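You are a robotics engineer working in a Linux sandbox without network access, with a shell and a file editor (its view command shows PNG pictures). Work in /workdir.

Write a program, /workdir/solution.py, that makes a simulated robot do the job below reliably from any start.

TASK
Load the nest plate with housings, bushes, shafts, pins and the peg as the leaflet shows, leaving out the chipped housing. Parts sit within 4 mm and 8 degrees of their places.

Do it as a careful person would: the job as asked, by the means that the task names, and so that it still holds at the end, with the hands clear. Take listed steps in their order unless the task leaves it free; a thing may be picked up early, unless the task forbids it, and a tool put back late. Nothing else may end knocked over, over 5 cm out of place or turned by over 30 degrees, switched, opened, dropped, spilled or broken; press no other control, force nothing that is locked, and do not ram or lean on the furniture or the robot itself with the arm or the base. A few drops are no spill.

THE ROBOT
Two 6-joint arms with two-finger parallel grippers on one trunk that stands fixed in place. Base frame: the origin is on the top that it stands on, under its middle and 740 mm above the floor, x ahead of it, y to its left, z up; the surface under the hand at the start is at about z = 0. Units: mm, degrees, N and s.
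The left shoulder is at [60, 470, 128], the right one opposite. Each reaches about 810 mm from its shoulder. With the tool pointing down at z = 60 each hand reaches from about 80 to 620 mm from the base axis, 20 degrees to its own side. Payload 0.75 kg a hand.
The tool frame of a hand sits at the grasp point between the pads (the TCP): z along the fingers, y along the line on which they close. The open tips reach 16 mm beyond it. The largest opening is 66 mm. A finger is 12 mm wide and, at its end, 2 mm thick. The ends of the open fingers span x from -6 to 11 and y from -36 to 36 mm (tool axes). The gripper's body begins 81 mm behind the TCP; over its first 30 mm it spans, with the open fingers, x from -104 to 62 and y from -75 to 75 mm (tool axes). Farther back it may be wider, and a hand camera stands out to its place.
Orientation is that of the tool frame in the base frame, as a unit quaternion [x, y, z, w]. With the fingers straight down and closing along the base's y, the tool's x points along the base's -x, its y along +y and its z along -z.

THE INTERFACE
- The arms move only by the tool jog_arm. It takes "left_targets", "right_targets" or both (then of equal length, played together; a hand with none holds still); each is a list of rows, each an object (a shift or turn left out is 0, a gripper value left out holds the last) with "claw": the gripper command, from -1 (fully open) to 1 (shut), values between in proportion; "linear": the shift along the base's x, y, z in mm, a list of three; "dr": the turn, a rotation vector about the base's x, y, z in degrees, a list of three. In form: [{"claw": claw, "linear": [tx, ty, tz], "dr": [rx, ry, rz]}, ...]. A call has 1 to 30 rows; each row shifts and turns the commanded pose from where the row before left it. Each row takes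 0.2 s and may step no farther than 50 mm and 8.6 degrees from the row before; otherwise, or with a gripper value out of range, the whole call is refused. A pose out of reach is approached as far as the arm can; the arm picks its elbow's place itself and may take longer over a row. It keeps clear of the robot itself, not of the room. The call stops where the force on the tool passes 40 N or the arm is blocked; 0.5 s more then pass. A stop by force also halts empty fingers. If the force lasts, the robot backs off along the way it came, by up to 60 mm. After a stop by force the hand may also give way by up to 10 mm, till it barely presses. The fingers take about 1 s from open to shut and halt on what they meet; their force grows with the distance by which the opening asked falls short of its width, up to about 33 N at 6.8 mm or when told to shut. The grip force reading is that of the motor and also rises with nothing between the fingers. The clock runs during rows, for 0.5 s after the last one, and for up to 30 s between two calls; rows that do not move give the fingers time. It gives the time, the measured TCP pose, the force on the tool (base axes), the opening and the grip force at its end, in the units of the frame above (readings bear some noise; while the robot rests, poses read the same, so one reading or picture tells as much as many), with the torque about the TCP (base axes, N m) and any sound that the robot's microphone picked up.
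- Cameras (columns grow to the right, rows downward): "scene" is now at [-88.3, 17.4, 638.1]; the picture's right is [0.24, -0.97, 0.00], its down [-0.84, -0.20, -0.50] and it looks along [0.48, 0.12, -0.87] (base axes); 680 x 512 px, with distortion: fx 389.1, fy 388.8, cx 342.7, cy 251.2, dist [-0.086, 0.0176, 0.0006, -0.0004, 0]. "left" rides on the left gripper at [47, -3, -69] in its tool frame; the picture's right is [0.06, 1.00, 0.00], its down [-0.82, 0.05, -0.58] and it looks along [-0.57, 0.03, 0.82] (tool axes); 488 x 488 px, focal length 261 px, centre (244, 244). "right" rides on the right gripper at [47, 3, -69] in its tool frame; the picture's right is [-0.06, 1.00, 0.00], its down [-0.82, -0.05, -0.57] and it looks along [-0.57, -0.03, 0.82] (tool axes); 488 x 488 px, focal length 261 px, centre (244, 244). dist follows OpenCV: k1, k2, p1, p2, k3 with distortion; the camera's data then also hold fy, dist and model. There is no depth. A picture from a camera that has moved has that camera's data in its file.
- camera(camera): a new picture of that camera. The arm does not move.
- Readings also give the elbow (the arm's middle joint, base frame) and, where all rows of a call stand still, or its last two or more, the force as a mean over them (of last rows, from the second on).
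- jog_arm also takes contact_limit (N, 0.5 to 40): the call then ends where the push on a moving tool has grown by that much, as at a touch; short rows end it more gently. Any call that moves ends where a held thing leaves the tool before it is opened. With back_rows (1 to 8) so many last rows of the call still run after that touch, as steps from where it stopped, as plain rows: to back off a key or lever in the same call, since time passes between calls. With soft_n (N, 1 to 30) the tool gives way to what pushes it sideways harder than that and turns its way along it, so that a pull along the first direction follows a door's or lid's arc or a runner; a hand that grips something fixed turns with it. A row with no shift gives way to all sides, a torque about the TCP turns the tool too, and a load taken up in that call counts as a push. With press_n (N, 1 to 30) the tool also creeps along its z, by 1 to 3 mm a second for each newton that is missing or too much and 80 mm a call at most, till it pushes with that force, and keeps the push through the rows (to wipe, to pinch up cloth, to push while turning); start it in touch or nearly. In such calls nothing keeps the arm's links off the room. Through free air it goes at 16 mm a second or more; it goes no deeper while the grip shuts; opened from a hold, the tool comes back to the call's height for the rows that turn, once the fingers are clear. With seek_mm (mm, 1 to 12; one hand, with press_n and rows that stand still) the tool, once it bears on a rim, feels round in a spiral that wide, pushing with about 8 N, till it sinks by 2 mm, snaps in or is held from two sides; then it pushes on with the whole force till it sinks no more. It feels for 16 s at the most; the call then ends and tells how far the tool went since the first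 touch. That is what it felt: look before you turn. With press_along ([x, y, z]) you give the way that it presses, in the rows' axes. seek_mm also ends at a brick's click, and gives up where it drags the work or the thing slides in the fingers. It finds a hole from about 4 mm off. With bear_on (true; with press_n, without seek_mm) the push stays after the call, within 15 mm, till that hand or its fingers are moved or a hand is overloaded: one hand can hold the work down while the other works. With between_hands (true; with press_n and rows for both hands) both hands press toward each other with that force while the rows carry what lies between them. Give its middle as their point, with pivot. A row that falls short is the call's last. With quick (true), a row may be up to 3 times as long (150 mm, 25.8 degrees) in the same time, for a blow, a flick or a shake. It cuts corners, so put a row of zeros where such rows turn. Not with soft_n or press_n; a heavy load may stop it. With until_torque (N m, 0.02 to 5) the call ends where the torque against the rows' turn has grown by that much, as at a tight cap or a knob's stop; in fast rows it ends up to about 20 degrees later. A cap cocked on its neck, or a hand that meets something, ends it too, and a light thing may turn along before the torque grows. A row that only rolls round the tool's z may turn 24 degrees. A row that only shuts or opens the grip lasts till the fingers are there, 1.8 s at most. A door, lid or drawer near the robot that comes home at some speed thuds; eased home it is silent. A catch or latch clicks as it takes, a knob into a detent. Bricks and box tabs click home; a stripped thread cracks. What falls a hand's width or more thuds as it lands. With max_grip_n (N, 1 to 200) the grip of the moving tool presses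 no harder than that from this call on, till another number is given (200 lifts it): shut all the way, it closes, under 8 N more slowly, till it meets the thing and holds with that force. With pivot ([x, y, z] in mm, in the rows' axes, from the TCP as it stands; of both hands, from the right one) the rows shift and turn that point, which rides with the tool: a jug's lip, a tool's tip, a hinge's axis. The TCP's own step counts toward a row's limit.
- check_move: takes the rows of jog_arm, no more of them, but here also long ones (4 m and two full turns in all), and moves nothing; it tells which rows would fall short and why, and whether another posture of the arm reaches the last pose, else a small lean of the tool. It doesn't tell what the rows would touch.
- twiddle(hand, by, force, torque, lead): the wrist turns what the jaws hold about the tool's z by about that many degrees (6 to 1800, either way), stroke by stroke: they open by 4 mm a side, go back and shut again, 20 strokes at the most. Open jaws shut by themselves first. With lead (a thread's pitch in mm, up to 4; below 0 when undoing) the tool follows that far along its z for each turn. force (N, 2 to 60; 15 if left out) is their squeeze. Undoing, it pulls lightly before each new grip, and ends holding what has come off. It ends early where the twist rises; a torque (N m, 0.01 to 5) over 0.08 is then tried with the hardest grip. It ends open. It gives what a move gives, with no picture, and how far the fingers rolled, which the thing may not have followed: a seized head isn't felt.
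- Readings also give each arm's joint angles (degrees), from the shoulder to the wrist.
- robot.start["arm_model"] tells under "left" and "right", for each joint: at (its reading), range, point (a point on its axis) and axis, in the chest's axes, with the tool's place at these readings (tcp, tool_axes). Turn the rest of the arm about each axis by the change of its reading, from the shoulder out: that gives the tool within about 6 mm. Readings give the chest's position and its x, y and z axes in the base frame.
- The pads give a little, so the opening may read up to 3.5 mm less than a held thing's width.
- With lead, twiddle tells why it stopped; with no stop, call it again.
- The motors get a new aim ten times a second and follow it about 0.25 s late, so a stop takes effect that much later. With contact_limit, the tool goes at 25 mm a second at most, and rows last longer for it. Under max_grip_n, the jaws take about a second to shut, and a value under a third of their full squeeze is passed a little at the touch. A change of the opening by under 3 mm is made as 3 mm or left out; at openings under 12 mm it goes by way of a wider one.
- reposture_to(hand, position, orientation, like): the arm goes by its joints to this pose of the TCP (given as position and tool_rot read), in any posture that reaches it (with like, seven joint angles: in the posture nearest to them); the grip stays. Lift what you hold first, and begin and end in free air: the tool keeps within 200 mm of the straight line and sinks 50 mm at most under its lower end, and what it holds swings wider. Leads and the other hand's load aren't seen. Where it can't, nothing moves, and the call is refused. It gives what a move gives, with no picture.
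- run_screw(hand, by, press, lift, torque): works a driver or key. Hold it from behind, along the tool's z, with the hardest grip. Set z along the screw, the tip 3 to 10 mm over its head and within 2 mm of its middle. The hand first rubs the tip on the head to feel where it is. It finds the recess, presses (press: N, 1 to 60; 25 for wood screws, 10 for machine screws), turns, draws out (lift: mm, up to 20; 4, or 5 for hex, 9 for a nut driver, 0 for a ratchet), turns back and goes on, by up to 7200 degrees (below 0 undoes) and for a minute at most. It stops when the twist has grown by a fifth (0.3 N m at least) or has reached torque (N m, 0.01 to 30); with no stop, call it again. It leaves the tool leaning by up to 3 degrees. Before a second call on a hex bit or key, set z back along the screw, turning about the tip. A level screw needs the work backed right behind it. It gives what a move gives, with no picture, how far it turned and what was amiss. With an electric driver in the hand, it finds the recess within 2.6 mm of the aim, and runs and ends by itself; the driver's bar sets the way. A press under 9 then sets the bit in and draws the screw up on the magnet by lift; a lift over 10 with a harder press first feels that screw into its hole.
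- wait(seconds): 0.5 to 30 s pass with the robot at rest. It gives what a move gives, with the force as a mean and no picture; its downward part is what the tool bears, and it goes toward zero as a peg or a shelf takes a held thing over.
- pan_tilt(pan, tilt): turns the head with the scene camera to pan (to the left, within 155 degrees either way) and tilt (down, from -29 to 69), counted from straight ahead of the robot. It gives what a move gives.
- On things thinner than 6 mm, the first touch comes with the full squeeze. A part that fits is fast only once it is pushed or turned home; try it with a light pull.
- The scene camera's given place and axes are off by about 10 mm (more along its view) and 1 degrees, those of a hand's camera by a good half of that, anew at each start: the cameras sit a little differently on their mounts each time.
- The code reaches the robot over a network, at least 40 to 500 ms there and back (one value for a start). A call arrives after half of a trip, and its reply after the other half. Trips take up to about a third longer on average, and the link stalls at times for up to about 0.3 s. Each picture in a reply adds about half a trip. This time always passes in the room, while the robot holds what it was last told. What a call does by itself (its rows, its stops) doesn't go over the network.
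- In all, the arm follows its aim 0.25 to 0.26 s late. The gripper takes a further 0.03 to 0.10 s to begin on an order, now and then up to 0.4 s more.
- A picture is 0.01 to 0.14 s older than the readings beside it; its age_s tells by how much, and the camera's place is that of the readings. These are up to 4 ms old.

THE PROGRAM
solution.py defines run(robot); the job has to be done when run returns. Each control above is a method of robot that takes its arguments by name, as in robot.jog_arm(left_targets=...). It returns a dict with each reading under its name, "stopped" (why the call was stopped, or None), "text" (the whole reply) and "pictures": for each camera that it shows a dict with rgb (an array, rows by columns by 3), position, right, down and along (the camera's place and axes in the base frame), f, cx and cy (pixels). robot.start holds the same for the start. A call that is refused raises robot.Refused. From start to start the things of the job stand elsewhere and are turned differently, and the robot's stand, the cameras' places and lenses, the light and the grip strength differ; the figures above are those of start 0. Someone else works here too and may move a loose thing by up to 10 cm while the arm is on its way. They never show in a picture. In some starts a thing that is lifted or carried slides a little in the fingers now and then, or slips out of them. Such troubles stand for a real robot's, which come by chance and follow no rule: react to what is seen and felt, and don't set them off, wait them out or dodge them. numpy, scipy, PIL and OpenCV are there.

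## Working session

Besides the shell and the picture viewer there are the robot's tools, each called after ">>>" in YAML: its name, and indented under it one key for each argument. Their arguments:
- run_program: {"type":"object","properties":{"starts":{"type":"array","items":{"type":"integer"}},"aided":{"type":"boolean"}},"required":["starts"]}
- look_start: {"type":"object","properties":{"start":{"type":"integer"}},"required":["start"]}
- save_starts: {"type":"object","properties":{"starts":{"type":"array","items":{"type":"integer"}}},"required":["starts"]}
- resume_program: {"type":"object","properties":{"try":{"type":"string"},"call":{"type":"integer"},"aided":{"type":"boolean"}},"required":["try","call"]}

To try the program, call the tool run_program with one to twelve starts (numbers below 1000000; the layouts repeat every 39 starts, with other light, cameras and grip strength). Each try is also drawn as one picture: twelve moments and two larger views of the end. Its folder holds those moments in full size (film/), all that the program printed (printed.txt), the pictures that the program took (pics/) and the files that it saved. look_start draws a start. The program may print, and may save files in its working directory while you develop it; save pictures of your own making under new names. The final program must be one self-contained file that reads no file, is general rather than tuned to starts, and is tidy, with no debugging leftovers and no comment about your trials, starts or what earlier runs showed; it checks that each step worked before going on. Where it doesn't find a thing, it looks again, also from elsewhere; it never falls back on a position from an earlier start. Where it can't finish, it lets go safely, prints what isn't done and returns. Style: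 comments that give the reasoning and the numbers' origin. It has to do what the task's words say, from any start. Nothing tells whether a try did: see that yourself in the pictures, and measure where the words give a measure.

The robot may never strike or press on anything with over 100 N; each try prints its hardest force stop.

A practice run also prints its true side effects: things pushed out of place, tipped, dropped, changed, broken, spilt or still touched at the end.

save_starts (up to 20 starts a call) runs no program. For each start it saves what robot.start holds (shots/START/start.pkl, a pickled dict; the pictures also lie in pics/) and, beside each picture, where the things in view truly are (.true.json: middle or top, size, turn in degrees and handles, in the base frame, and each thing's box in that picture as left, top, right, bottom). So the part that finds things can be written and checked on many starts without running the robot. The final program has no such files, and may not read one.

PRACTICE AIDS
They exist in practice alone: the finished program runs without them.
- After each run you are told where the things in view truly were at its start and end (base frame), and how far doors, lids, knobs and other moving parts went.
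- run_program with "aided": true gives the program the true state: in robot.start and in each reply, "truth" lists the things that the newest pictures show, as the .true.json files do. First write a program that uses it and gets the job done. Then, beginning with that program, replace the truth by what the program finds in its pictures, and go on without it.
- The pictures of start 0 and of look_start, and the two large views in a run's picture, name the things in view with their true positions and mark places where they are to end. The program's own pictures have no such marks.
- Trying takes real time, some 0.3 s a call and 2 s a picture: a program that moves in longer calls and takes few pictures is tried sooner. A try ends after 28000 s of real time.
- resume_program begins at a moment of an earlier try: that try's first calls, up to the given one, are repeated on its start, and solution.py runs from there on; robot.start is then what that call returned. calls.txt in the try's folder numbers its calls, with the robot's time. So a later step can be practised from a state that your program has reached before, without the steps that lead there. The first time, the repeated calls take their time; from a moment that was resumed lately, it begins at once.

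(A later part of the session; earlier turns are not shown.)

```bash
cd /workdir && cat src/10_geometry* src/20_arm* src/30_view*
```

```text
import collections
import copy
import itertools

import cv2
import numpy as np
from scipy.ndimage import binary_fill_holes, gaussian_filter, gaussian_filter1d, map_coordinates, maximum_filter
from scipy.optimize import least_squares, linear_sum_assignment
from scipy.spatial.transform import Rotation

# ---------------------------------------------------------------- poses
# A pose is a 4 x 4 matrix; lengths are in mm and angles in degrees.

UP = np.array([0.0, 0.0, 1.0])


def pose(position=(0, 0, 0), rotation=np.eye(3)):
    matrix = np.eye(4)
    matrix[:3, :3], matrix[:3, 3] = rotation, position
    return matrix


def about_y(angle):
    c, s = np.cos(np.radians(angle)), np.sin(np.radians(angle))
    return np.array([[c, 0, s], [0, 1, 0], [-s, 0, c]])


def about_z(angle):
    c, s = np.cos(np.radians(angle)), np.sin(np.radians(angle))
    return np.array([[c, -s, 0], [s, c, 0], [0, 0, 1]])


def turned(vector):
    return cv2.Rodrigues(np.radians(np.array(vector, float)))[0]


def turn_of(rotation):
    return Rotation.from_matrix(rotation).as_rotvec(degrees=True)


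def inverse(frame):
    return pose(-frame[:3, :3].T @ frame[:3, 3], frame[:3, :3].T)


def placed(frame, points):
    return np.asarray(points, float) @ frame[:3, :3].T + frame[:3, 3]


def nudged(frame, step):
    """The pose shifted by step[:3] and turned by step[3:], both in its own axes."""
    return frame @ pose(step[:3], turned(step[3:]))


def step_between(a, b):
    """The step that nudges pose a into pose b."""
    relative = inverse(a) @ b
    return np.r_[relative[:3, 3], turn_of(relative[:3, :3])]


def shifted(frame, shift):
    return pose(frame[:3, 3] + shift, frame[:3, :3])


def standing(x, y, z=0.0, yaw=0.0):
    return pose((x, y, z), about_z(yaw))


def bearing(vector):
    return np.degrees(np.arctan2(vector[1], vector[0]))


def yaw_of(frame):
    return bearing(frame[:3, 0])


def lean_of(frame):
    return np.degrees(np.arccos(np.clip(frame[2, 2], -1, 1)))


def wrapped(angle, period=360.0):
    return (angle + period / 2) % period - period / 2


def apart(a, b):
    """Distance of two poses as seen from above."""
    return np.linalg.norm(a[:2, 3] - b[:2, 3])


def grid(xs, ys, zs):
    return np.stack(np.meshgrid(xs, ys, zs, indexing="ij"), -1).reshape(-1, 3).astype(float)


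def hand_pose(position, heading, tilt=0.0):
    """Fingers down, the camera looking toward heading, the tips swung that way by tilt."""
    return pose(position, about_z(heading) @ about_y(180 - tilt))


def heading_of(hand):
    return bearing(hand[:3, 1]) - 90


# ---------------------------------------------------------------- arms

# Link lengths and joint ranges, as robot.start["arm_model"] gives them.
SHOULDERS = {"left": np.array([60.0, 470.0, 128.0]), "right": np.array([60.0, -470.0, 128.0])}
UPPER_ARM, FOREARM, HAND = np.array([59.5, 0.0, 300.0]), 300.0, 200.0
JOINT_LOW = np.array([-175, -104, 2, -175, -105, -175.0])
JOINT_HIGH = np.array([175, 70, 178, 175, 126, 175.0])
# The hand cameras' nominal poses in the tool frame.
MOUNTS = {"left": pose([47, -3, -67.85], turned([-28.07, -26.43, 83.65])),
          "right": pose([47, 3, -67.9], turned([-26.86, -28.51, 90.22]))}
OPEN = 66.0
# Measured: each joint rests this far beyond its command (sag), less what friction holds back (play),
# without load and for each 300 mm of the lever on which the hand's weight pulls.
SAG, SAG_BY_LEVER = np.array([0, -0.1, -0.05, 0, 0.0, 0]), np.array([0, 0.8, 0.6, 0.5, 0.5, 0])
PLAY, PLAY_BY_LEVER = np.array([0.33, 0.15, 0.15, 0.18, 0.18, 0.36]), np.array([0, 0.4, 0.35, 0.3, 0.3, 0])


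def forward(shoulder, joints):
    """Tool pose for the six joint angles."""
    frame = about_z(joints[0]) @ about_y(joints[1])
    elbow = shoulder + frame @ UPPER_ARM
    frame = frame @ about_y(joints[2])
    wrist = elbow + FOREARM * frame[:, 2]
    frame = frame @ about_z(joints[3]) @ about_y(joints[4]) @ about_z(joints[5])
    return pose(wrist + HAND * frame[:, 2], frame)


def backward(shoulder, tool):
    """Joint angles (elbow up) for a tool pose; beyond reach, those of the stretched arm."""
    wrist = tool[:3, 3] - HAND * tool[:3, 2] - shoulder
    upper, crank = np.linalg.norm(UPPER_ARM), np.arctan2(UPPER_ARM[0], UPPER_ARM[2])
    bend = np.arccos(np.clip((wrist @ wrist - upper ** 2 - FOREARM ** 2) / (2 * upper * FOREARM), -1, 1))
    lift = (np.arctan2(np.hypot(*wrist[:2]), wrist[2])
            - np.arctan2(FOREARM * np.sin(bend), upper + FOREARM * np.cos(bend)))
    arm = np.r_[bearing(wrist), np.degrees([lift - crank, bend + crank])]
    rest = (about_z(arm[0]) @ about_y(arm[1] + arm[2])).T @ tool[:3, :3]
    return np.r_[arm, bearing(rest[:, 2]), lean_of(rest), bearing([-rest[2, 0], rest[2, 1]])]


def levers(joints):
    """Horizontal lever of the hand's middle about each joint, in units of 300 mm."""
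    tool = forward(np.zeros(3), np.r_[0, joints[1:]])
    hand, elbow = tool[:3, 3] - HAND / 2 * tool[:3, 2], about_y(joints[1]) @ UPPER_ARM
    return np.array([0, hand[0], hand[0] - elbow[0], hand[1], HAND / 2 * tool[0, 2], 0]) / 300


def camera_pose(picture):
    axes = np.array([picture["right"], picture["down"], picture["along"]], float).T
    return pose(picture["position"], Rotation.from_matrix(axes).as_matrix())


def paced(poses, stride):
    """Thin out a dense list of poses to rows of at most stride mm, starting and ending gently."""
    steps = [step_between(a, b) for a, b in zip(poses, poses[1:])]
    # 6.5 degrees a row leave room below the robot's 8.6 for the friction to be made up.
    length = np.cumsum([0] + [max(np.linalg.norm(s[:3]) / stride, np.linalg.norm(s[3:]) / 6.5) for s in steps])
    count = int(length[-1]) + 3
    speed = np.minimum(1, (0.5 + np.minimum(np.arange(count), np.arange(count)[::-1])) / 2)
    marks = np.interp(np.cumsum(speed) / speed.sum() * length[-1], length, np.arange(len(poses)))
    whole = np.minimum(marks.astype(int), len(steps) - 1)
    return [nudged(poses[i], steps[i] * (mark - i)) for i, mark in zip(whole, marks)]


class Arm:
    """An arm with its calibration, and with moves that make up for its soft, sticky joints.

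    Poses are true poses; joint angles are as the motors read them.
    """

    def __init__(self, robot, side):
        self.robot, self.side, self.shoulder = robot, side, SHOULDERS[side]
        self.errors = np.zeros(12)  # of the six joint readings and of the camera's mount
        self.opening = OPEN
        self.note(robot.start)
        self.command, self.command_known = self.joints, False
        self.way = np.ones(6)  # the direction in which each joint moved last
        self.learned = np.zeros((2, 6))  # what the lag has differed from its model, for either direction

    def note(self, reading):
        """Take in a reading. Its joint angles are rounded to 0.1 degrees; its position sharpens them."""
        sign = -1 if self.side == "left" else 1
        joints = np.delete(reading[self.side + "_joint angles"], 2) * [sign, 1, 1, sign, 1, sign]
        here = forward(self.shoulder, joints)[:3, 3]
        slopes = np.array([forward(self.shoulder, joints + step)[:3, 3] - here for step in np.eye(6)])
        miss = reading[self.side + "_position"] - here
        self.joints = joints + slopes @ np.linalg.solve(slopes.T @ slopes + 10 * np.eye(3), miss)
        self.width, self.stopped = reading[self.side + "_width"], reading.get("stopped")

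    @property
    def tool(self):
        return forward(self.shoulder, self.joints + self.errors[:6])

    def joints_for(self, tool):
        return backward(self.shoulder, tool) - self.errors[:6]

    def camera_at(self, joints, errors):
        return nudged(forward(self.shoulder, joints + errors[:6]), errors[6:]) @ MOUNTS[self.side]

    def look(self):
        picture = self.robot.camera(camera=self.side)["pictures"][self.side]
        view = View(picture, self.camera_at(self.joints, self.errors))
        view.hide([placed(self.tool, body) for body in finger_bodies(self.width)])
        return view

    def lag(self, joints):
        lever = levers(joints)
        return (SAG + SAG_BY_LEVER * lever - self.way * (PLAY + PLAY_BY_LEVER * abs(lever))
                + self.learned[(self.way > 0).astype(int), range(6)])

    def reset_to(self, joints):
        """Rows count from the commanded pose, which a stop leaves unknown; this makes it known again."""
        goal = forward(self.shoulder, joints)
        self.note(self.robot.reposture_to(hand=self.side, position=goal[:3, 3].tolist(),
                                          orientation=Rotation.from_matrix(goal[:3, :3]).as_quat().tolist()))
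        self.command, self.command_known = joints, not self.stopped

    def play(self, rows, **options):
        """Run rows; False if the robot broke off or fell short."""
        for first in range(0, len(rows), 30):
            part = [dict(row, claw=1 - 2 * self.opening / OPEN) for row in rows[first:first + 30]]
            reply = self.robot.jog_arm(**{self.side + "_targets": part}, **options)
            self.note(reply)
            if options or self.stopped or "out of reach" in reply["text"]:
                self.command, self.command_known = self.joints - self.lag(self.joints), False
                return False
        return True

    def follow(self, poses, free=True):
        """Pass through the poses, one a row. A move that ends in free air teaches the joints' lag."""
        rows, last, aim = [], self.joints, forward(self.shoulder, self.command)
        for joints in map(self.joints_for, poses):
            moving = abs(joints - last) > 0.05  # less than that is lost in the readings' rounding
            self.way = np.where(moving, np.sign(joints - last), self.way)
            self.command = np.where(moving, joints - self.lag(joints), self.command)
            last, before, aim = np.where(moving, joints, last), aim, forward(self.shoulder, self.command)
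            shift, turn = aim[:3, 3] - before[:3, 3], turn_of(aim[:3, :3] @ before[:3, :3].T)
            count = 1 + int(max(np.linalg.norm(shift) / 49, np.linalg.norm(turn) / 8.5))
            rows += [{"linear": (shift / count).tolist(), "dr": (turn / count).tolist()}] * count
        moved = last != self.joints
        if not self.play(rows + [{}]):
            return False
        if free:
            surprise = self.joints - self.command - self.lag(last)
            self.learned[(self.way > 0).astype(int), range(6)] += 0.7 * moved * np.clip(surprise, -1, 1)
        return True

    def move(self, goal, stride=20.0, free=True):
        """A short straight move."""
        start = self.tool
        return self.follow(paced([start, goal], stride), free)

    def swung(self, point, spot):
        """The present pose with the wrist turned just so far that a point of the tool is over a spot.

        The wrist joints have short levers, so their friction costs tenths of a millimetre,
        where that of the shoulder and elbow costs several.
        """
        wrist = placed(self.tool, [0, 0, -HAND])
        lever = placed(self.tool, point) - wrist
        shift = np.r_[(spot - placed(self.tool, point))[:2], 0]
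        rotation = turned(np.degrees(np.cross(UP, shift) / lever[2]))
        return pose(wrist - rotation @ wrist, rotation) @ self.tool

    def set_fingers(self, opening):
        """A row that only moves the fingers lasts till they are there; the second lets the grip build up."""
        self.opening = opening
        self.play([{}, {}])


# ---------------------------------------------------------------- pictures

# Hue, its tolerance (degrees) and least saturation of the coloured things, after white balance.
TINTS = {"green": (155, 28, 0.30), "blue": (234, 26, 0.28), "brass": (44, 13, 0.42), "orange": (18, 13, 0.48)}
# What changes across an edge, going outward: it gets lighter, the tint ends, or anything at all.
LIGHTER, TINT_ENDS, ANY = range(3)


def ramp(value, low, high):
    return np.clip((value - low) / (high - low), 0, 1)


def sample(image, pixels):
    """Image values at an array of pixel positions."""
    flat = pixels.reshape(-1, 2).T[::-1]
    planes = [map_coordinates(plane, flat, order=1, mode="nearest") for plane in np.atleast_3d(image).transpose(2, 0, 1)]
    return np.stack(planes, -1).reshape(pixels.shape[:-1] + image.shape[2:])


class View:
    """A picture with the true pose of its camera and a mask of what is hidden in it."""

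    def __init__(self, picture, frame):
        self.frame = frame
        self.focal = np.array([picture["f"], picture.get("fy", picture["f"])])
        self.centre = np.array([picture["cx"], picture["cy"]])
        self.distortion = np.array(picture.get("dist", np.zeros(5)), float)
        rgb = picture["rgb"].astype(np.float32)
        # The bench is grey, and lighter than plate and fingers: it sets colour and brightness.
        pixels = grid(np.arange(0, rgb.shape[1], 6), np.arange(0, rgb.shape[0], 6), [0])[:, :2].astype(int)
        near = (abs(self.on_level(pixels, 0)[:, :2] - [280, 0]) < [300, 560]).all(1)
        coarse = rgb[pixels[:, 1], pixels[:, 0]][near if near.mean() > 0.2 else slice(None)]
        level = coarse.mean(1)
        grey = (level > np.percentile(level, 45)) & (np.ptp(coarse, axis=1) < 0.3 * level)
        self.rgb = rgb * np.float32(128 / np.median(coarse[grey] if grey.any() else coarse + 1, axis=0))
        self.hsv = cv2.cvtColor(cv2.GaussianBlur(self.rgb, (0, 0), 0.7) / 255, cv2.COLOR_RGB2HSV)
        self.hidden, self.tints = np.zeros(rgb.shape[:2], np.uint8), {}

    @property
    def eye(self):
        return self.frame[:3, 3]

    def project(self, points):
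        local = (np.asarray(points, float) - self.eye) @ self.frame[:3, :3]
        flat = local[..., :2] / np.maximum(local[..., 2:], 1.0)
        if self.distortion.any():
            k1, k2, p1, p2, k3 = self.distortion
            x, y = flat[..., 0], flat[..., 1]
            r = np.minimum(x * x + y * y, 4.0)
            gain = 1 + r * (k1 + r * (k2 + r * k3))
            flat = np.stack([x * gain + 2 * p1 * x * y + p2 * (r + 2 * x * x),
                             y * gain + p1 * (r + 2 * y * y) + 2 * p2 * x * y], -1)
        return flat * self.focal + self.centre

    def on_level(self, pixels, height):
        """Where the pixels' rays meet a level plane; far off for rays that don't."""
        flat = cv2.undistortPoints(((np.reshape(pixels, (-1, 1, 2)) - self.centre) / self.focal),
                                   np.eye(3), self.distortion)[:, 0]
        rays = np.c_[flat, np.ones(len(flat))] @ self.frame[:3, :3].T
        return self.eye + rays * ((height - self.eye[2]) / np.minimum(rays[:, 2:], -1e-3))

    def shows(self, pixels):
        size = np.array(self.hidden.shape[::-1])
        index = np.clip(pixels, 0, size - 1).round().astype(int)
        inside = ((pixels > 3) & (pixels < size - 4)).all(-1)
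        return inside & (self.hidden[index[..., 1], index[..., 0]] == 0)

    def hide(self, bodies, margin=2):
        """Mask convex bodies, each given by points in the base frame."""
        for points in bodies:
            points = points[(points - self.eye) @ self.frame[:3, 2] > 4]
            if len(points) > 2:
                hull = cv2.convexHull(self.project(points).round().astype(np.int32))
                cv2.fillConvexPoly(self.hidden, hull, 1)
                cv2.polylines(self.hidden, [hull], True, 1, 2 * margin + 1)

    def without(self, bodies, margin=2):
        """A copy of this view in which those bodies are masked as well."""
        view = copy.copy(self)
        view.hidden = self.hidden.copy()
        view.hide(bodies, margin)
        return view

    def tint(self, name):
        """How surely each pixel has that colour, from 0 to 1."""
        if name not in self.tints:
            hue, saturation, value = self.hsv.transpose(2, 0, 1)
            if name == "dark":
                share = ramp(value, 0.27, 0.21) * (1 - self.tint("blue")) * (1 - self.tint("green"))
            else:
                middle, tolerance, least = TINTS[name]
                share = (ramp(abs(wrapped(hue - middle)), tolerance + 3, tolerance - 3)
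                         * ramp(saturation, least - 0.08, least + 0.08) * ramp(value, 0.05, 0.09))
            self.tints[name] = share.astype(np.float32)
        return self.tints[name]

    def edges_near(self, pixels, normals, kinds, reach, tint):
        """Offset along its normal and strength of the best edge within reach of each pixel."""
        steps = np.arange(-reach - 2.5, reach + 2.6, 0.5)
        line = pixels[:, None] + normals[:, None] * steps[:, None]
        slope = 2 * gaussian_filter1d(sample(self.rgb, line), 1.3, axis=1, order=1, mode="nearest")
        response = np.sqrt((slope ** 2).mean(2))
        response[kinds == LIGHTER] = slope[kinds == LIGHTER].mean(2)
        peak = (response >= np.roll(response, 1, 1)) & (response > np.roll(response, -1, 1))
        worth = response * peak * (abs(steps) <= reach)
        if tint is not None:
            share = sample(tint, line)
            ends = np.clip(np.roll(share, 4, 1) - np.roll(share, -5, 1), 0, 1)
            worth = np.where((kinds == TINT_ENDS)[:, None], worth * ends, worth)
        # The root keeps a strong edge at the end of the reach from outbidding a fair one close by.
        best = (np.sqrt(np.maximum(worth, 0)) * np.exp(-0.5 * (steps / reach) ** 2)).argmax(1).clip(1, len(steps) - 2)
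        rows = np.arange(len(best))
        a, b, c = (response[rows, best + k] for k in (-1, 0, 1))
        return steps[best] + 0.25 * np.clip((a - c) / np.minimum(a - 2 * b + c, -1e-6), -2, 2), worth[rows, best]


def best_match(view, pattern, guess, ranges):
    """The pose on the bench, within ranges (x, y, yaw) of a guess, where a light and dark pattern fits best.

    Returns it with its correlation. A coarse search is followed by one four times as fine.
    """
    points, light = pattern
    brightness, best = cv2.GaussianBlur(np.minimum(view.rgb.mean(2), 220), (0, 0), 1.5), (guess, -1.0)
    for ranges, steps in ((ranges, (16, 16, 8)), ((16, 16, 8), (4, 4, 2))):
        xs, ys, yaws = (np.arange(-reach, reach + 1, step) for reach, step in zip(ranges, steps))
        middles = grid(xs, ys, [0]) + best[0][:3, 3] * [1, 1, 0]
        for yaw in yaws + yaw_of(best[0]):
            pixels = view.project(middles[:, None] + points @ about_z(yaw).T)
            seen = view.shows(pixels)
            columns, rows = (pixels * seen[..., None]).round().astype(int).transpose(2, 0, 1)
            count = seen.sum(1, keepdims=True) + 1e-9
            a, b = ((value - (value * seen).sum(1, keepdims=True) / count) * seen
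                    for value in (brightness[rows, columns], light))
            scores = (a * b).sum(1) / np.sqrt((a * a).sum(1) * (b * b).sum(1) + 1e-9) * ramp(seen.mean(1), 0.2, 0.6)
            if scores.max() > best[1]:
                best = standing(*middles[scores.argmax()], yaw), scores.max()
    return best


def normals_of(view, frame, points, tangents):
    """Picture normals of a contour; they point outward if it runs anticlockwise seen from above."""
    along = view.project(placed(frame, points + 0.3 * tangents)) - view.project(placed(frame, points))
    return along[:, ::-1] * [-1, 1] / (np.linalg.norm(along, axis=1, keepdims=True) + 1e-9)


Fit = collections.namedtuple("Fit", "frame support count")


def fit(view, shape, guess, spread, reaches=(7, 4, 2.5, 2), pivot=pose()):
    """Pull a shape's edges onto those of the picture.

    spread tells how far the guess may be off along and about the axes of pivot, a pose in the
    shape's frame. support is the share of the count visible edge points that found an edge.
    """
    tint = view.tint(shape.tint) if shape.tint else None
    # Blur and glare make a part look a little stouter or slimmer. That is fitted too, lest it be taken for depth.
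    prior, step = np.diag(1 / np.square(np.r_[spread, shape.swell])), np.zeros(7)

    def frame_at(change):
        return nudged(guess @ pivot, change[:6]) @ inverse(pivot)

    def pixels_at(change):
        return view.project(placed(frame_at(change), points * (1 + change[6] / 100 * (1 - UP))))

    for reach in reaches:
        points, normals, kinds = shape.edges(view, frame_at(step))
        pixels = pixels_at(step)
        seen = view.shows(pixels) & view.shows(pixels + 2 * normals) & view.shows(pixels - 2 * normals)
        if seen.sum() < 8:
            return Fit(guess, 0.0, 0)
        points, normals, pixels, kinds = points[seen], normals[seen], pixels[seen], kinds[seen]
        offsets, strength = view.edges_near(pixels, normals, kinds, reach, tint)
        found = pixels + normals * offsets[:, None]

        def misses(change):
            return ((pixels_at(change) - found) * normals).sum(1)

        # Neighbouring points err alike, so a long outline counts as 60 points of 0.5 pixels' scatter.
        trust = ramp(strength, 1.0, 5.0) * 4 * min(1.0, 60 / len(points))
        miss = misses(step)
        slopes = np.stack([(misses(step + 0.01 * axis) - miss) / 0.01 for axis in np.eye(7)], 1)
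        for scale in np.array([0.7, 0.5, 0.35, 0.25, 0.25]) * reach:
            weighted = slopes.T * trust / (1 + (miss / scale) ** 2) ** 2
            change = -np.linalg.solve(weighted @ slopes + prior, weighted @ miss + prior @ step)
            step, miss = step + change, miss + slopes @ change
    return Fit(frame_at(step), float(np.mean((abs(miss) < 1.1) & (strength > 2))), len(points))
```

```bash
cd /workdir && cat src/40_shapes* src/50_room* src/60_cal*
```

```text
# ---------------------------------------------------------------- shapes
# All sizes were measured in calibrated close-ups. A part's origin is the middle of its foot.


def circle(radius, height, count=40):
    angles = np.linspace(0, 2 * np.pi, count, endpoint=False)
    return np.c_[radius * np.cos(angles), radius * np.sin(angles), np.full(count, height)]


def barrel(radius, low, high, bevel_low=0.0, bevel_high=0.0):
    return np.vstack([circle(radius - bevel_low, low), circle(radius, low + bevel_low),
                      circle(radius, high - bevel_high), circle(radius - bevel_high, high)])


def slab(length, width, high, corner):
    ring = circle(corner, 0.0, 24) @ about_z(7.5).T
    ring[:, :2] += np.sign(ring[:, :2]) * [length / 2 - corner, width / 2 - corner]
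    return np.vstack([ring, ring + high * UP])


def finger_bodies(opening):
    """The two fingers as convex bodies in the tool frame: wedges from the tips back to their rail."""
    wedge = np.array([[-1, 0, 15.5], [9.6, 0, 15.5], [-1, 2, 15.5], [9.6, 2, 15.5], [25, 0, -25], [19, 22, -30],
                      [-14, 0, -40], [-14, 22, -40], [25, 0, -45], [25, 40, -45],
                      [-20, 0, -75], [-20, 45, -75], [25, 0, -75], [25, 45, -75]])
    return [(wedge + [0, opening / 2, 0]) * [1, sign, 1] for sign in (1, -1)]


def within_hull(hull, pixels, margin):
    sides = np.roll(hull, -1, 0) - hull
    outward = sides[:, ::-1] * [1, -1] / (np.linalg.norm(sides, axis=1, keepdims=True) + 1e-9)
    return (((pixels[:, None] - hull) * outward).sum(2) < margin).all(1)


class Shape:
    """A part as convex bodies, whose joint outline is its silhouette, and rims seen on its top."""

    swell = 2.5  # per cent

    def __init__(self, tint, bodies, rims):
        self.tint, self.bodies, self.rims = tint, bodies, rims

    def bodies_at(self, frame):
        return [placed(frame, body) for body in self.bodies]

    def above(self, height):
        """What shows of the part when it stands in a hole up to that height."""
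        return Shape(self.tint, [np.maximum(body, [-np.inf, -np.inf, height]) for body in self.bodies], self.rims)

    def edges(self, view, frame):
        outlines = []
        for body in self.bodies:
            pixels = view.project(placed(frame, body))
            order = cv2.convexHull(pixels.astype(np.float32), returnPoints=False)[:, 0]
            outlines.append((body[order], pixels[order]))
        pieces = []
        for corners, hull in outlines:
            sides = np.roll(hull, -1, 0) - hull
            lengths = np.linalg.norm(sides, axis=1) + 1e-9
            ends = np.cumsum(lengths)
            marks = np.linspace(0, ends[-1], int(np.clip(ends[-1] / 3, 16, 110)), endpoint=False)
            side = np.searchsorted(ends, marks, "right")
            share = 1 - (ends[side] - marks) / lengths[side]
            points = corners[side] + (np.roll(corners, -1, 0) - corners)[side] * share[:, None]
            pixels = view.project(placed(frame, points))
            free = np.ones(len(points), bool)
            for _, other in outlines:
                if other is not hull:
                    free &= ~within_hull(other, pixels, 0.3)
            normals = sides[side, ::-1] * [1, -1] / lengths[side, None]
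            pieces.append((points[free], normals[free], np.full(free.sum(), TINT_ENDS if self.tint else ANY)))
        eye = placed(inverse(frame), view.eye)
        if eye[2] > self.bodies[-1][:, 2].max() + 8:
            for radius, height in self.rims:
                points = circle(radius, height, int(np.clip(2 * radius * view.focal[0] / np.linalg.norm(eye), 10, 40)))
                pieces.append((points, normals_of(view, frame, points, np.cross(UP, points) / radius),
                               np.full(len(points), ANY)))
        return [np.concatenate(column) for column in zip(*pieces)]


class Fingertips:
    """The outline of the two open fingers' ends, in the tool frame."""

    tint, swell = None, 0.01

    def edges(self, view, frame):
        line = np.array([[-2.7, 0, 5], [-0.9, 0, 15.4], [9.6, 0, 15.4], [12.6, 8, 0]]) + [0, OPEN / 2, 0]
        sides = [(a, b) for path in (line[::-1], line * [1, -1, 1]) for a, b in zip(path, path[1:])]
        points = np.vstack([np.linspace(a, b, 12)[1:-1] for a, b in sides])
        tangents = np.repeat([(b - a) / np.linalg.norm(b - a) for a, b in sides], 10, axis=0)
        return points, normals_of(view, frame, points, tangents), np.full(len(points), LIGHTER)


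class Socket:
    """The light rim of the READY socket; its origin is in the middle of the mouth."""

    tint, swell = None, 2.5

    def edges(self, view, frame):
        points = np.vstack([circle(12.45, 0.0), circle(7.4, -0.4)])
        tangents = np.cross(UP, points) / np.repeat([-12.45, 7.4], 40)[:, None]
        return points, normals_of(view, frame, points, tangents), np.full(len(points), LIGHTER)


class Plate:
    """The nest plate. Its origin is on its top, amid the pockets; x points to row A, y to column 1."""

    tint, swell = None, 0.01
    TOP, DEPTH = 16.0, 1.8
    POCKET = np.array([50.9, 60.9])
    NESTS = {row + column: np.array([x, y, 0.0]) for row, x in (("A", 43.15), ("B", -43.15))
             for column, y in (("1", 85.4), ("2", 0.0), ("3", -85.4))}
    SOCKET = np.array([42.8, -159.2, 16.0])
    CORNERS = np.array([[89.7, 138.0, 0], [-89.7, 138.0, 0], [-89.7, -191.5, 0], [89.7, -191.5, 0]])

    def __init__(self, empty=tuple(NESTS)):
        self.empty = empty

    def edges(self, view, frame):
        eye = placed(inverse(frame), view.eye)
        points, tangents = [], []
        for name in self.empty:
            corners = self.NESTS[name] + np.c_[self.POCKET / 2 * [[1, 1], [1, -1], [-1, -1], [-1, 1]], np.zeros(4)]
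            for a, b in zip(corners, np.roll(corners, -1, 0)):
                # Where the eye sees a pocket's wall, the light floor begins at the wall's foot.
                sunk = self.DEPTH * (np.cross(b - a, UP) @ (eye - a) > 0)
                points += list(np.linspace(a, b, 10)[1:-1] - sunk * UP)
                tangents += [b - a] * 8
        for a, b in zip(self.CORNERS, np.roll(self.CORNERS, -1, 0)):
            # The near sides show a striped flank; only the far ones stand clean against the bench.
            if np.cross(b - a, UP) @ (eye - a) < 0:
                points += list(np.linspace(a, b, 24)[2:-2])
                tangents += [b - a] * 20
        points, tangents = np.reshape(points, (-1, 3)), np.reshape(tangents, (-1, 3))
        tangents = tangents / np.linalg.norm(tangents, axis=1, keepdims=True)
        return points, normals_of(view, frame, points, tangents), np.full(len(points), LIGHTER)

    @classmethod
    def pattern(cls):
        """Points of the top and whether they are light: the pockets' floors are, the rest is dark."""
        points = grid(np.arange(-84, 85, 12), np.arange(-182, 134, 13), [0])
        light = [(abs(points - middle)[:, :2] < cls.POCKET / 2).all(1) for middle in cls.NESTS.values()]
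        return points + cls.TOP * UP, np.any(light, axis=0)


# The leaflet is an A3 sheet that leans back until its top is 265 mm high; x runs up the sheet.
LEAFLET, LEAFLET_LEAN = np.array([297.0, 420.0]), pose(rotation=about_y(-63.2))


def leaflet_pattern():
    """Points and whether they are light: the gutters between the 3 x 3 figures are, these and the surround not."""
    points = grid(np.arange(-21, 320, 11), np.arange(-231, 232, 11), [0])
    up, across = points[:, 0], points[:, 1]
    beyond = np.maximum(abs(up - LEAFLET[0] / 2) - LEAFLET[0] / 2, abs(across) - LEAFLET[1] / 2)
    from_figure = np.maximum(abs(wrapped(across, 135)) / 55, abs(wrapped(up - 46, 87)) / 34)
    light = (beyond < -3) & (up < 270) & (from_figure > 1)
    sure = light | (beyond > 5) | ((up < 270) & (from_figure < 0.5))
    return placed(LEAFLET_LEAN, points[sure]), light[sure]


# grip: the height on the part where the pads take it. width: what lies between them there.
# period: the turn after which the part looks the same, or 0 if it is round. count: how many there are.
Kind = collections.namedtuple("Kind", "name tint shape height grip width period count")
FLANGE = slab(57.8, 47.8, 4.7, 8)
GREEN = Kind("green housing", "green", Shape("green", [FLANGE, barrel(20.3, 4.7, 20, 0, 1)], [(13.2, 18.6)]),
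             20, 16, 40.6, 180, 4)
BLUE = Kind("blue housing", "blue", Shape("blue", [FLANGE, barrel(18.3, 4.7, 23, 0, 1.3)], [(13.5, 21)]),
            23, 17, 36.6, 180, 3)
BUSH = Kind("bush", "brass", Shape("brass", [barrel(12.4, 0, 14.4, 0.7), barrel(17, 14.4, 22, 0, 0.55)], [(9, 21.3)]),
            22, 19, 34, 0, 3)
# Near the plate a bush's flank mirrors other colours; only its top still looks like itself.
BUSH_TOP = Shape(None, [barrel(17, 21.4, 22, 0, 0.55)], [])
SHAFT = Kind("shaft", "dark", Shape(None, [barrel(8, 0, 66, 1.2, 1.2)], []), 66, 48, 16, 0, 3)
PIN = Kind("pin", None, Shape(None, [barrel(12.5, 0, 57, 0.8, 1.5)], [(11.3, 56.8)]), 57, 41, 25, 0, 3)
PEG = Kind("peg", "orange", Shape("orange", [barrel(6.7, 0, 14.7, 0.9), barrel(10.9, 14.7, 34, 1.5, 1.5)], []),
           34, 26, 21.8, 0, 1)
# The shafts' rack and the peg's stand only have to be kept clear of. The rack is as yellow as brass.
RACK = Kind("rack", "brass", Shape("brass", [slab(170, 100, 20, 1)], []), 20, 0, 100, 180, 1)
RACK_HOLES = grid([-56, 0, 56], [-25, 25], [0])
STAND = Kind("stand", "dark", Shape(None, [slab(50, 40, 14, 1)], []), 14, 0, 40, 180, 1)


# ---------------------------------------------------------------- keeping clear

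# Solid from its top down, over a rectangle of these half sides that is widened by the radius.
Obstacle = collections.namedtuple("Obstacle", "frame half radius top")

# The head's pole with its foot, and each arm's base plate and turret.
ROBOT = [Obstacle(pose(), (0, 0), 30, 700), Obstacle(pose(), (0, 0), 54, 90)] + [
    Obstacle(standing(*shoulder[:2]), (0, 0), radius, top)
    for shoulder in SHOULDERS.values() for radius, top in ((122, 25), (80, 220))]
# Behind the fingers: their rail, the hand camera, the camera block opposite, and the wrist.
GRIPPER = np.vstack([grid([-30, -10, 10, 30], np.linspace(-75, 75, 8), [-81, -111]),
                     grid([43, 62], [-15, 0, 15], [-75, -97]),
                     grid([-108, -90, -74, -58], [-25, 0, 25], [-98, -125, -150]),
                     grid([-45, 0, 45], [-45, 0, 45], [-140, -175, -210, -245])])
# Nothing on the bench or the loaded plate is higher than 78 mm; the rest is for the arm's sag.
OVER_ALL = 92.0


def gripper_points(opening):
    """Points all over the gripper, in the tool frame."""
    corners = np.array(finger_bodies(opening))
    edges = np.linspace(corners[:, [0, 1, 2, 3]], corners[:, [6, 4, 7, 5]], 6).reshape(-1, 3)
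    return np.vstack([edges, corners.reshape(-1, 3), GRIPPER])


def clearance(points, obstacles):
    """The least distance of any of the points from any of the obstacles."""
    frames, halves, radii, tops = map(np.array, zip(*obstacles))
    local = (points - frames[:, None, :3, 3]) @ frames[:, :3, :3]
    aside = np.linalg.norm(np.maximum(abs(local[..., :2]) - halves[:, None], 0), axis=2) - radii[:, None]
    return np.hypot(np.maximum(aside, 0), np.maximum(local[..., 2] - tops[:, None], 0)).min()


def strain(arm, tool):
    """How awkward a pose is: 0 when easy, infinite near the joints' ends or with the arm almost straight."""
    joints = arm.joints_for(tool)
    if (joints < JOINT_LOW + [5, 5, 33, 5, 120, 12]).any() or (joints > JOINT_HIGH - [5, 5, 15, 5, 5, 12]).any():
        return np.inf
    return (max(0, 65 - joints[2]) / 15) ** 2 + (joints[5] / 100) ** 2 + (joints[3] / 40) ** 2


def polar(arm, tool):
    """A tool pose as radius, bearing and height about the shoulder, heading from that bearing, and tilt."""
    offset, heading = tool[:3, 3] - arm.shoulder, heading_of(tool)
    tilt = bearing([-tool[2, 2], tool[:3, 2] @ about_z(heading)[:, 0]])
    return np.array([np.hypot(*offset[:2]), bearing(offset), tool[2, 3], wrapped(heading - bearing(offset)), tilt])


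def from_polar(arm, radius, angle, height, heading, tilt):
    return hand_pose(np.r_[(arm.shoulder + radius * about_z(angle)[:, 0])[:2], height], angle + heading, tilt)


def route(arm, goal, points, obstacles):
    """Poses from here to the goal, in an arc round the shoulder; drawn in or raised where that is clearer."""
    start, end = polar(arm, arm.tool), polar(arm, goal)
    wanted = min(25, *(clearance(placed(tool, points), obstacles) - 2 for tool in (arm.tool, goal)))
    best = -np.inf, None
    for rise, radius in itertools.product((0, 60, 200), (np.inf, 420, 300)):
        corners = np.array([start, start, end, end])
        corners[1:3, 0] = np.minimum(corners[1:3, 0], radius)
        corners[1:3, 2] += rise
        poses = [from_polar(arm, *stop) for a, b in zip(corners, corners[1:]) if (a != b).any()
                 for stop in np.linspace(a, b, 25)[1:]] + [goal]
        room = min(clearance(placed(tool, points), obstacles) - 100 * (arm.joints_for(tool)[2] < 25) for tool in poses)
        if room > best[0]:
            best = room, poses
        if room >= wanted:
            break
    return [arm.tool] + best[1]


def wall_behind(view, leaflet):
    """The pegboard, as an obstacle. Its raised lower edge is the longest, strongest line behind the leaflet."""
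    # The stand's base plate is 193 mm deep, and the sheet hides the bench up to 330 mm to either side.
    depths, across = np.arange(190, 460, 4), np.r_[-560:-329:10, 330:561:10]
    best = 4.0, leaflet @ standing(193, 0)
    for yaw in range(-12, 13):
        frame = leaflet @ standing(0, 0, 0, yaw)
        pixels = view.project(placed(frame, grid(depths, across, [0]))).reshape(len(depths), -1, 2)
        steps = abs(np.diff(sample(view.rgb, pixels).mean(2), axis=0)) * view.shows(pixels[1:])
        line = np.percentile(steps, 40, axis=1)
        if line.max() > best[0]:
            # Seen from the head, that edge lies up to 35 mm behind the board's face.
            best = line.max(), frame @ standing(depths[line.argmax()] - 35, 0)
    return Obstacle(best[1] @ standing(500, 0), (500, 2000), 0, 2000)


# ---------------------------------------------------------------- calibration

# How far the joints' readings (degrees) and a hand camera's mount (mm, degrees) may be off.
ARM_SPREAD = np.array([2.5, 2.5, 2.5, 2.5, 2.5, 2.5, 6, 6, 6, 0.6, 0.6, 0.6])
# Viewpoints round the plate: swing from the line to the shoulder, distance from the plate, height.
VIEWPOINTS = [(0, 100, 240), (65, 70, 150), (0, 230, 140), (-65, 70, 150), (0, 10, 190)]

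# The pose, in a hand camera's frame, of the plate or of the hand's own fingertips, with points seen on it.
Sighting = collections.namedtuple("Sighting", "arm joints of_plate seen points")


def facing(arm, spot, swing, distance, height, obstacles):
    """A pose from which the hand camera sees a spot, moved toward the shoulder until it is free and in reach."""
    inward = np.r_[(arm.shoulder - spot)[:2], 0] / np.linalg.norm((arm.shoulder - spot)[:2])
    for retreat in range(0, 500, 20):
        away = distance * about_z(swing) @ inward + retreat * inward
        # The camera is 47 mm behind and 68 mm above the TCP; 26 degrees from the fingers' way it sees past them.
        tilt = np.clip(bearing([height + 68, np.linalg.norm(away) + 47]) - 26, -20, 30)
        tool = hand_pose(np.r_[(spot + away)[:2], height], bearing(-away), tilt)
        if strain(arm, tool) < 4 and clearance(placed(tool, gripper_points(OPEN)), obstacles) > 35:
            return tool
    return None


def sighting_of(arm, view, shape, found):
    if found.support < 0.75 or found.count < 50:
        return []
    points = shape.edges(view, found.frame)[0]
    points = points[view.shows(view.project(placed(found.frame, points)))]
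    return [Sighting(arm, arm.joints, isinstance(shape, Plate), inverse(view.frame) @ found.frame,
                     points[::len(points) // 16])]


def sight_plate(arm, view, plate):
    """Measure the plate with a hand camera whose pose may still be several centimetres and degrees off."""
    guess, _ = best_match(view, Plate.pattern(), plate, (64, 64, 8))
    found = fit(view, Plate(), shifted(guess, Plate.TOP * UP), [15, 15, 15, 4, 4, 4], (14, 10, 7, 4, 2.5, 2))
    return sighting_of(arm, view, Plate(), found)


def sight_fingertips(arm, view):
    """The plate fixes the camera's mount to about 2 mm; the fingertips in its picture do the rest."""
    view.hidden[:] = 0
    found = fit(view, Fingertips(), arm.tool, [2, 2, 2, 0.3, 0.3, 0.3], (10, 6, 3, 2))
    return sighting_of(arm, view, Fingertips(), found)


def calibrate(arms, sightings, plate):
    """Set the arms' errors so that all sightings agree on one level plate, and return that plate's pose."""
    def unpack(x):
        return standing(x[0], x[1], Plate.TOP, x[2]), dict(zip(arms, x[3:].reshape(-1, 12)))

    def misses(x):
        frame, errors = unpack(x)
        rows = [(x - start)[:3] / [20, 20, 3], (x[3:].reshape(-1, 12) / ARM_SPREAD).ravel()]
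        for arm, joints, of_plate, seen, points in sightings:
            thing = frame if of_plate else forward(arm.shoulder, joints + errors[arm][:6])
            rays = placed(inverse(arm.camera_at(joints, errors[arm])) @ thing, points), placed(seen, points)
            # A ray is good to about 1/400 rad, the rounding of the joints' readings included.
            rows.append(400 * np.subtract(*(ray / np.linalg.norm(ray, axis=1, keepdims=True) for ray in rays)).ravel())
        return np.concatenate(rows)

    start = np.r_[plate[:2, 3], yaw_of(plate), np.ravel([arm.errors for arm in arms])]
    frame, errors = unpack(least_squares(misses, start, loss="soft_l1", f_scale=3).x)
    for arm in arms:
        arm.errors = errors[arm]
    return frame
```

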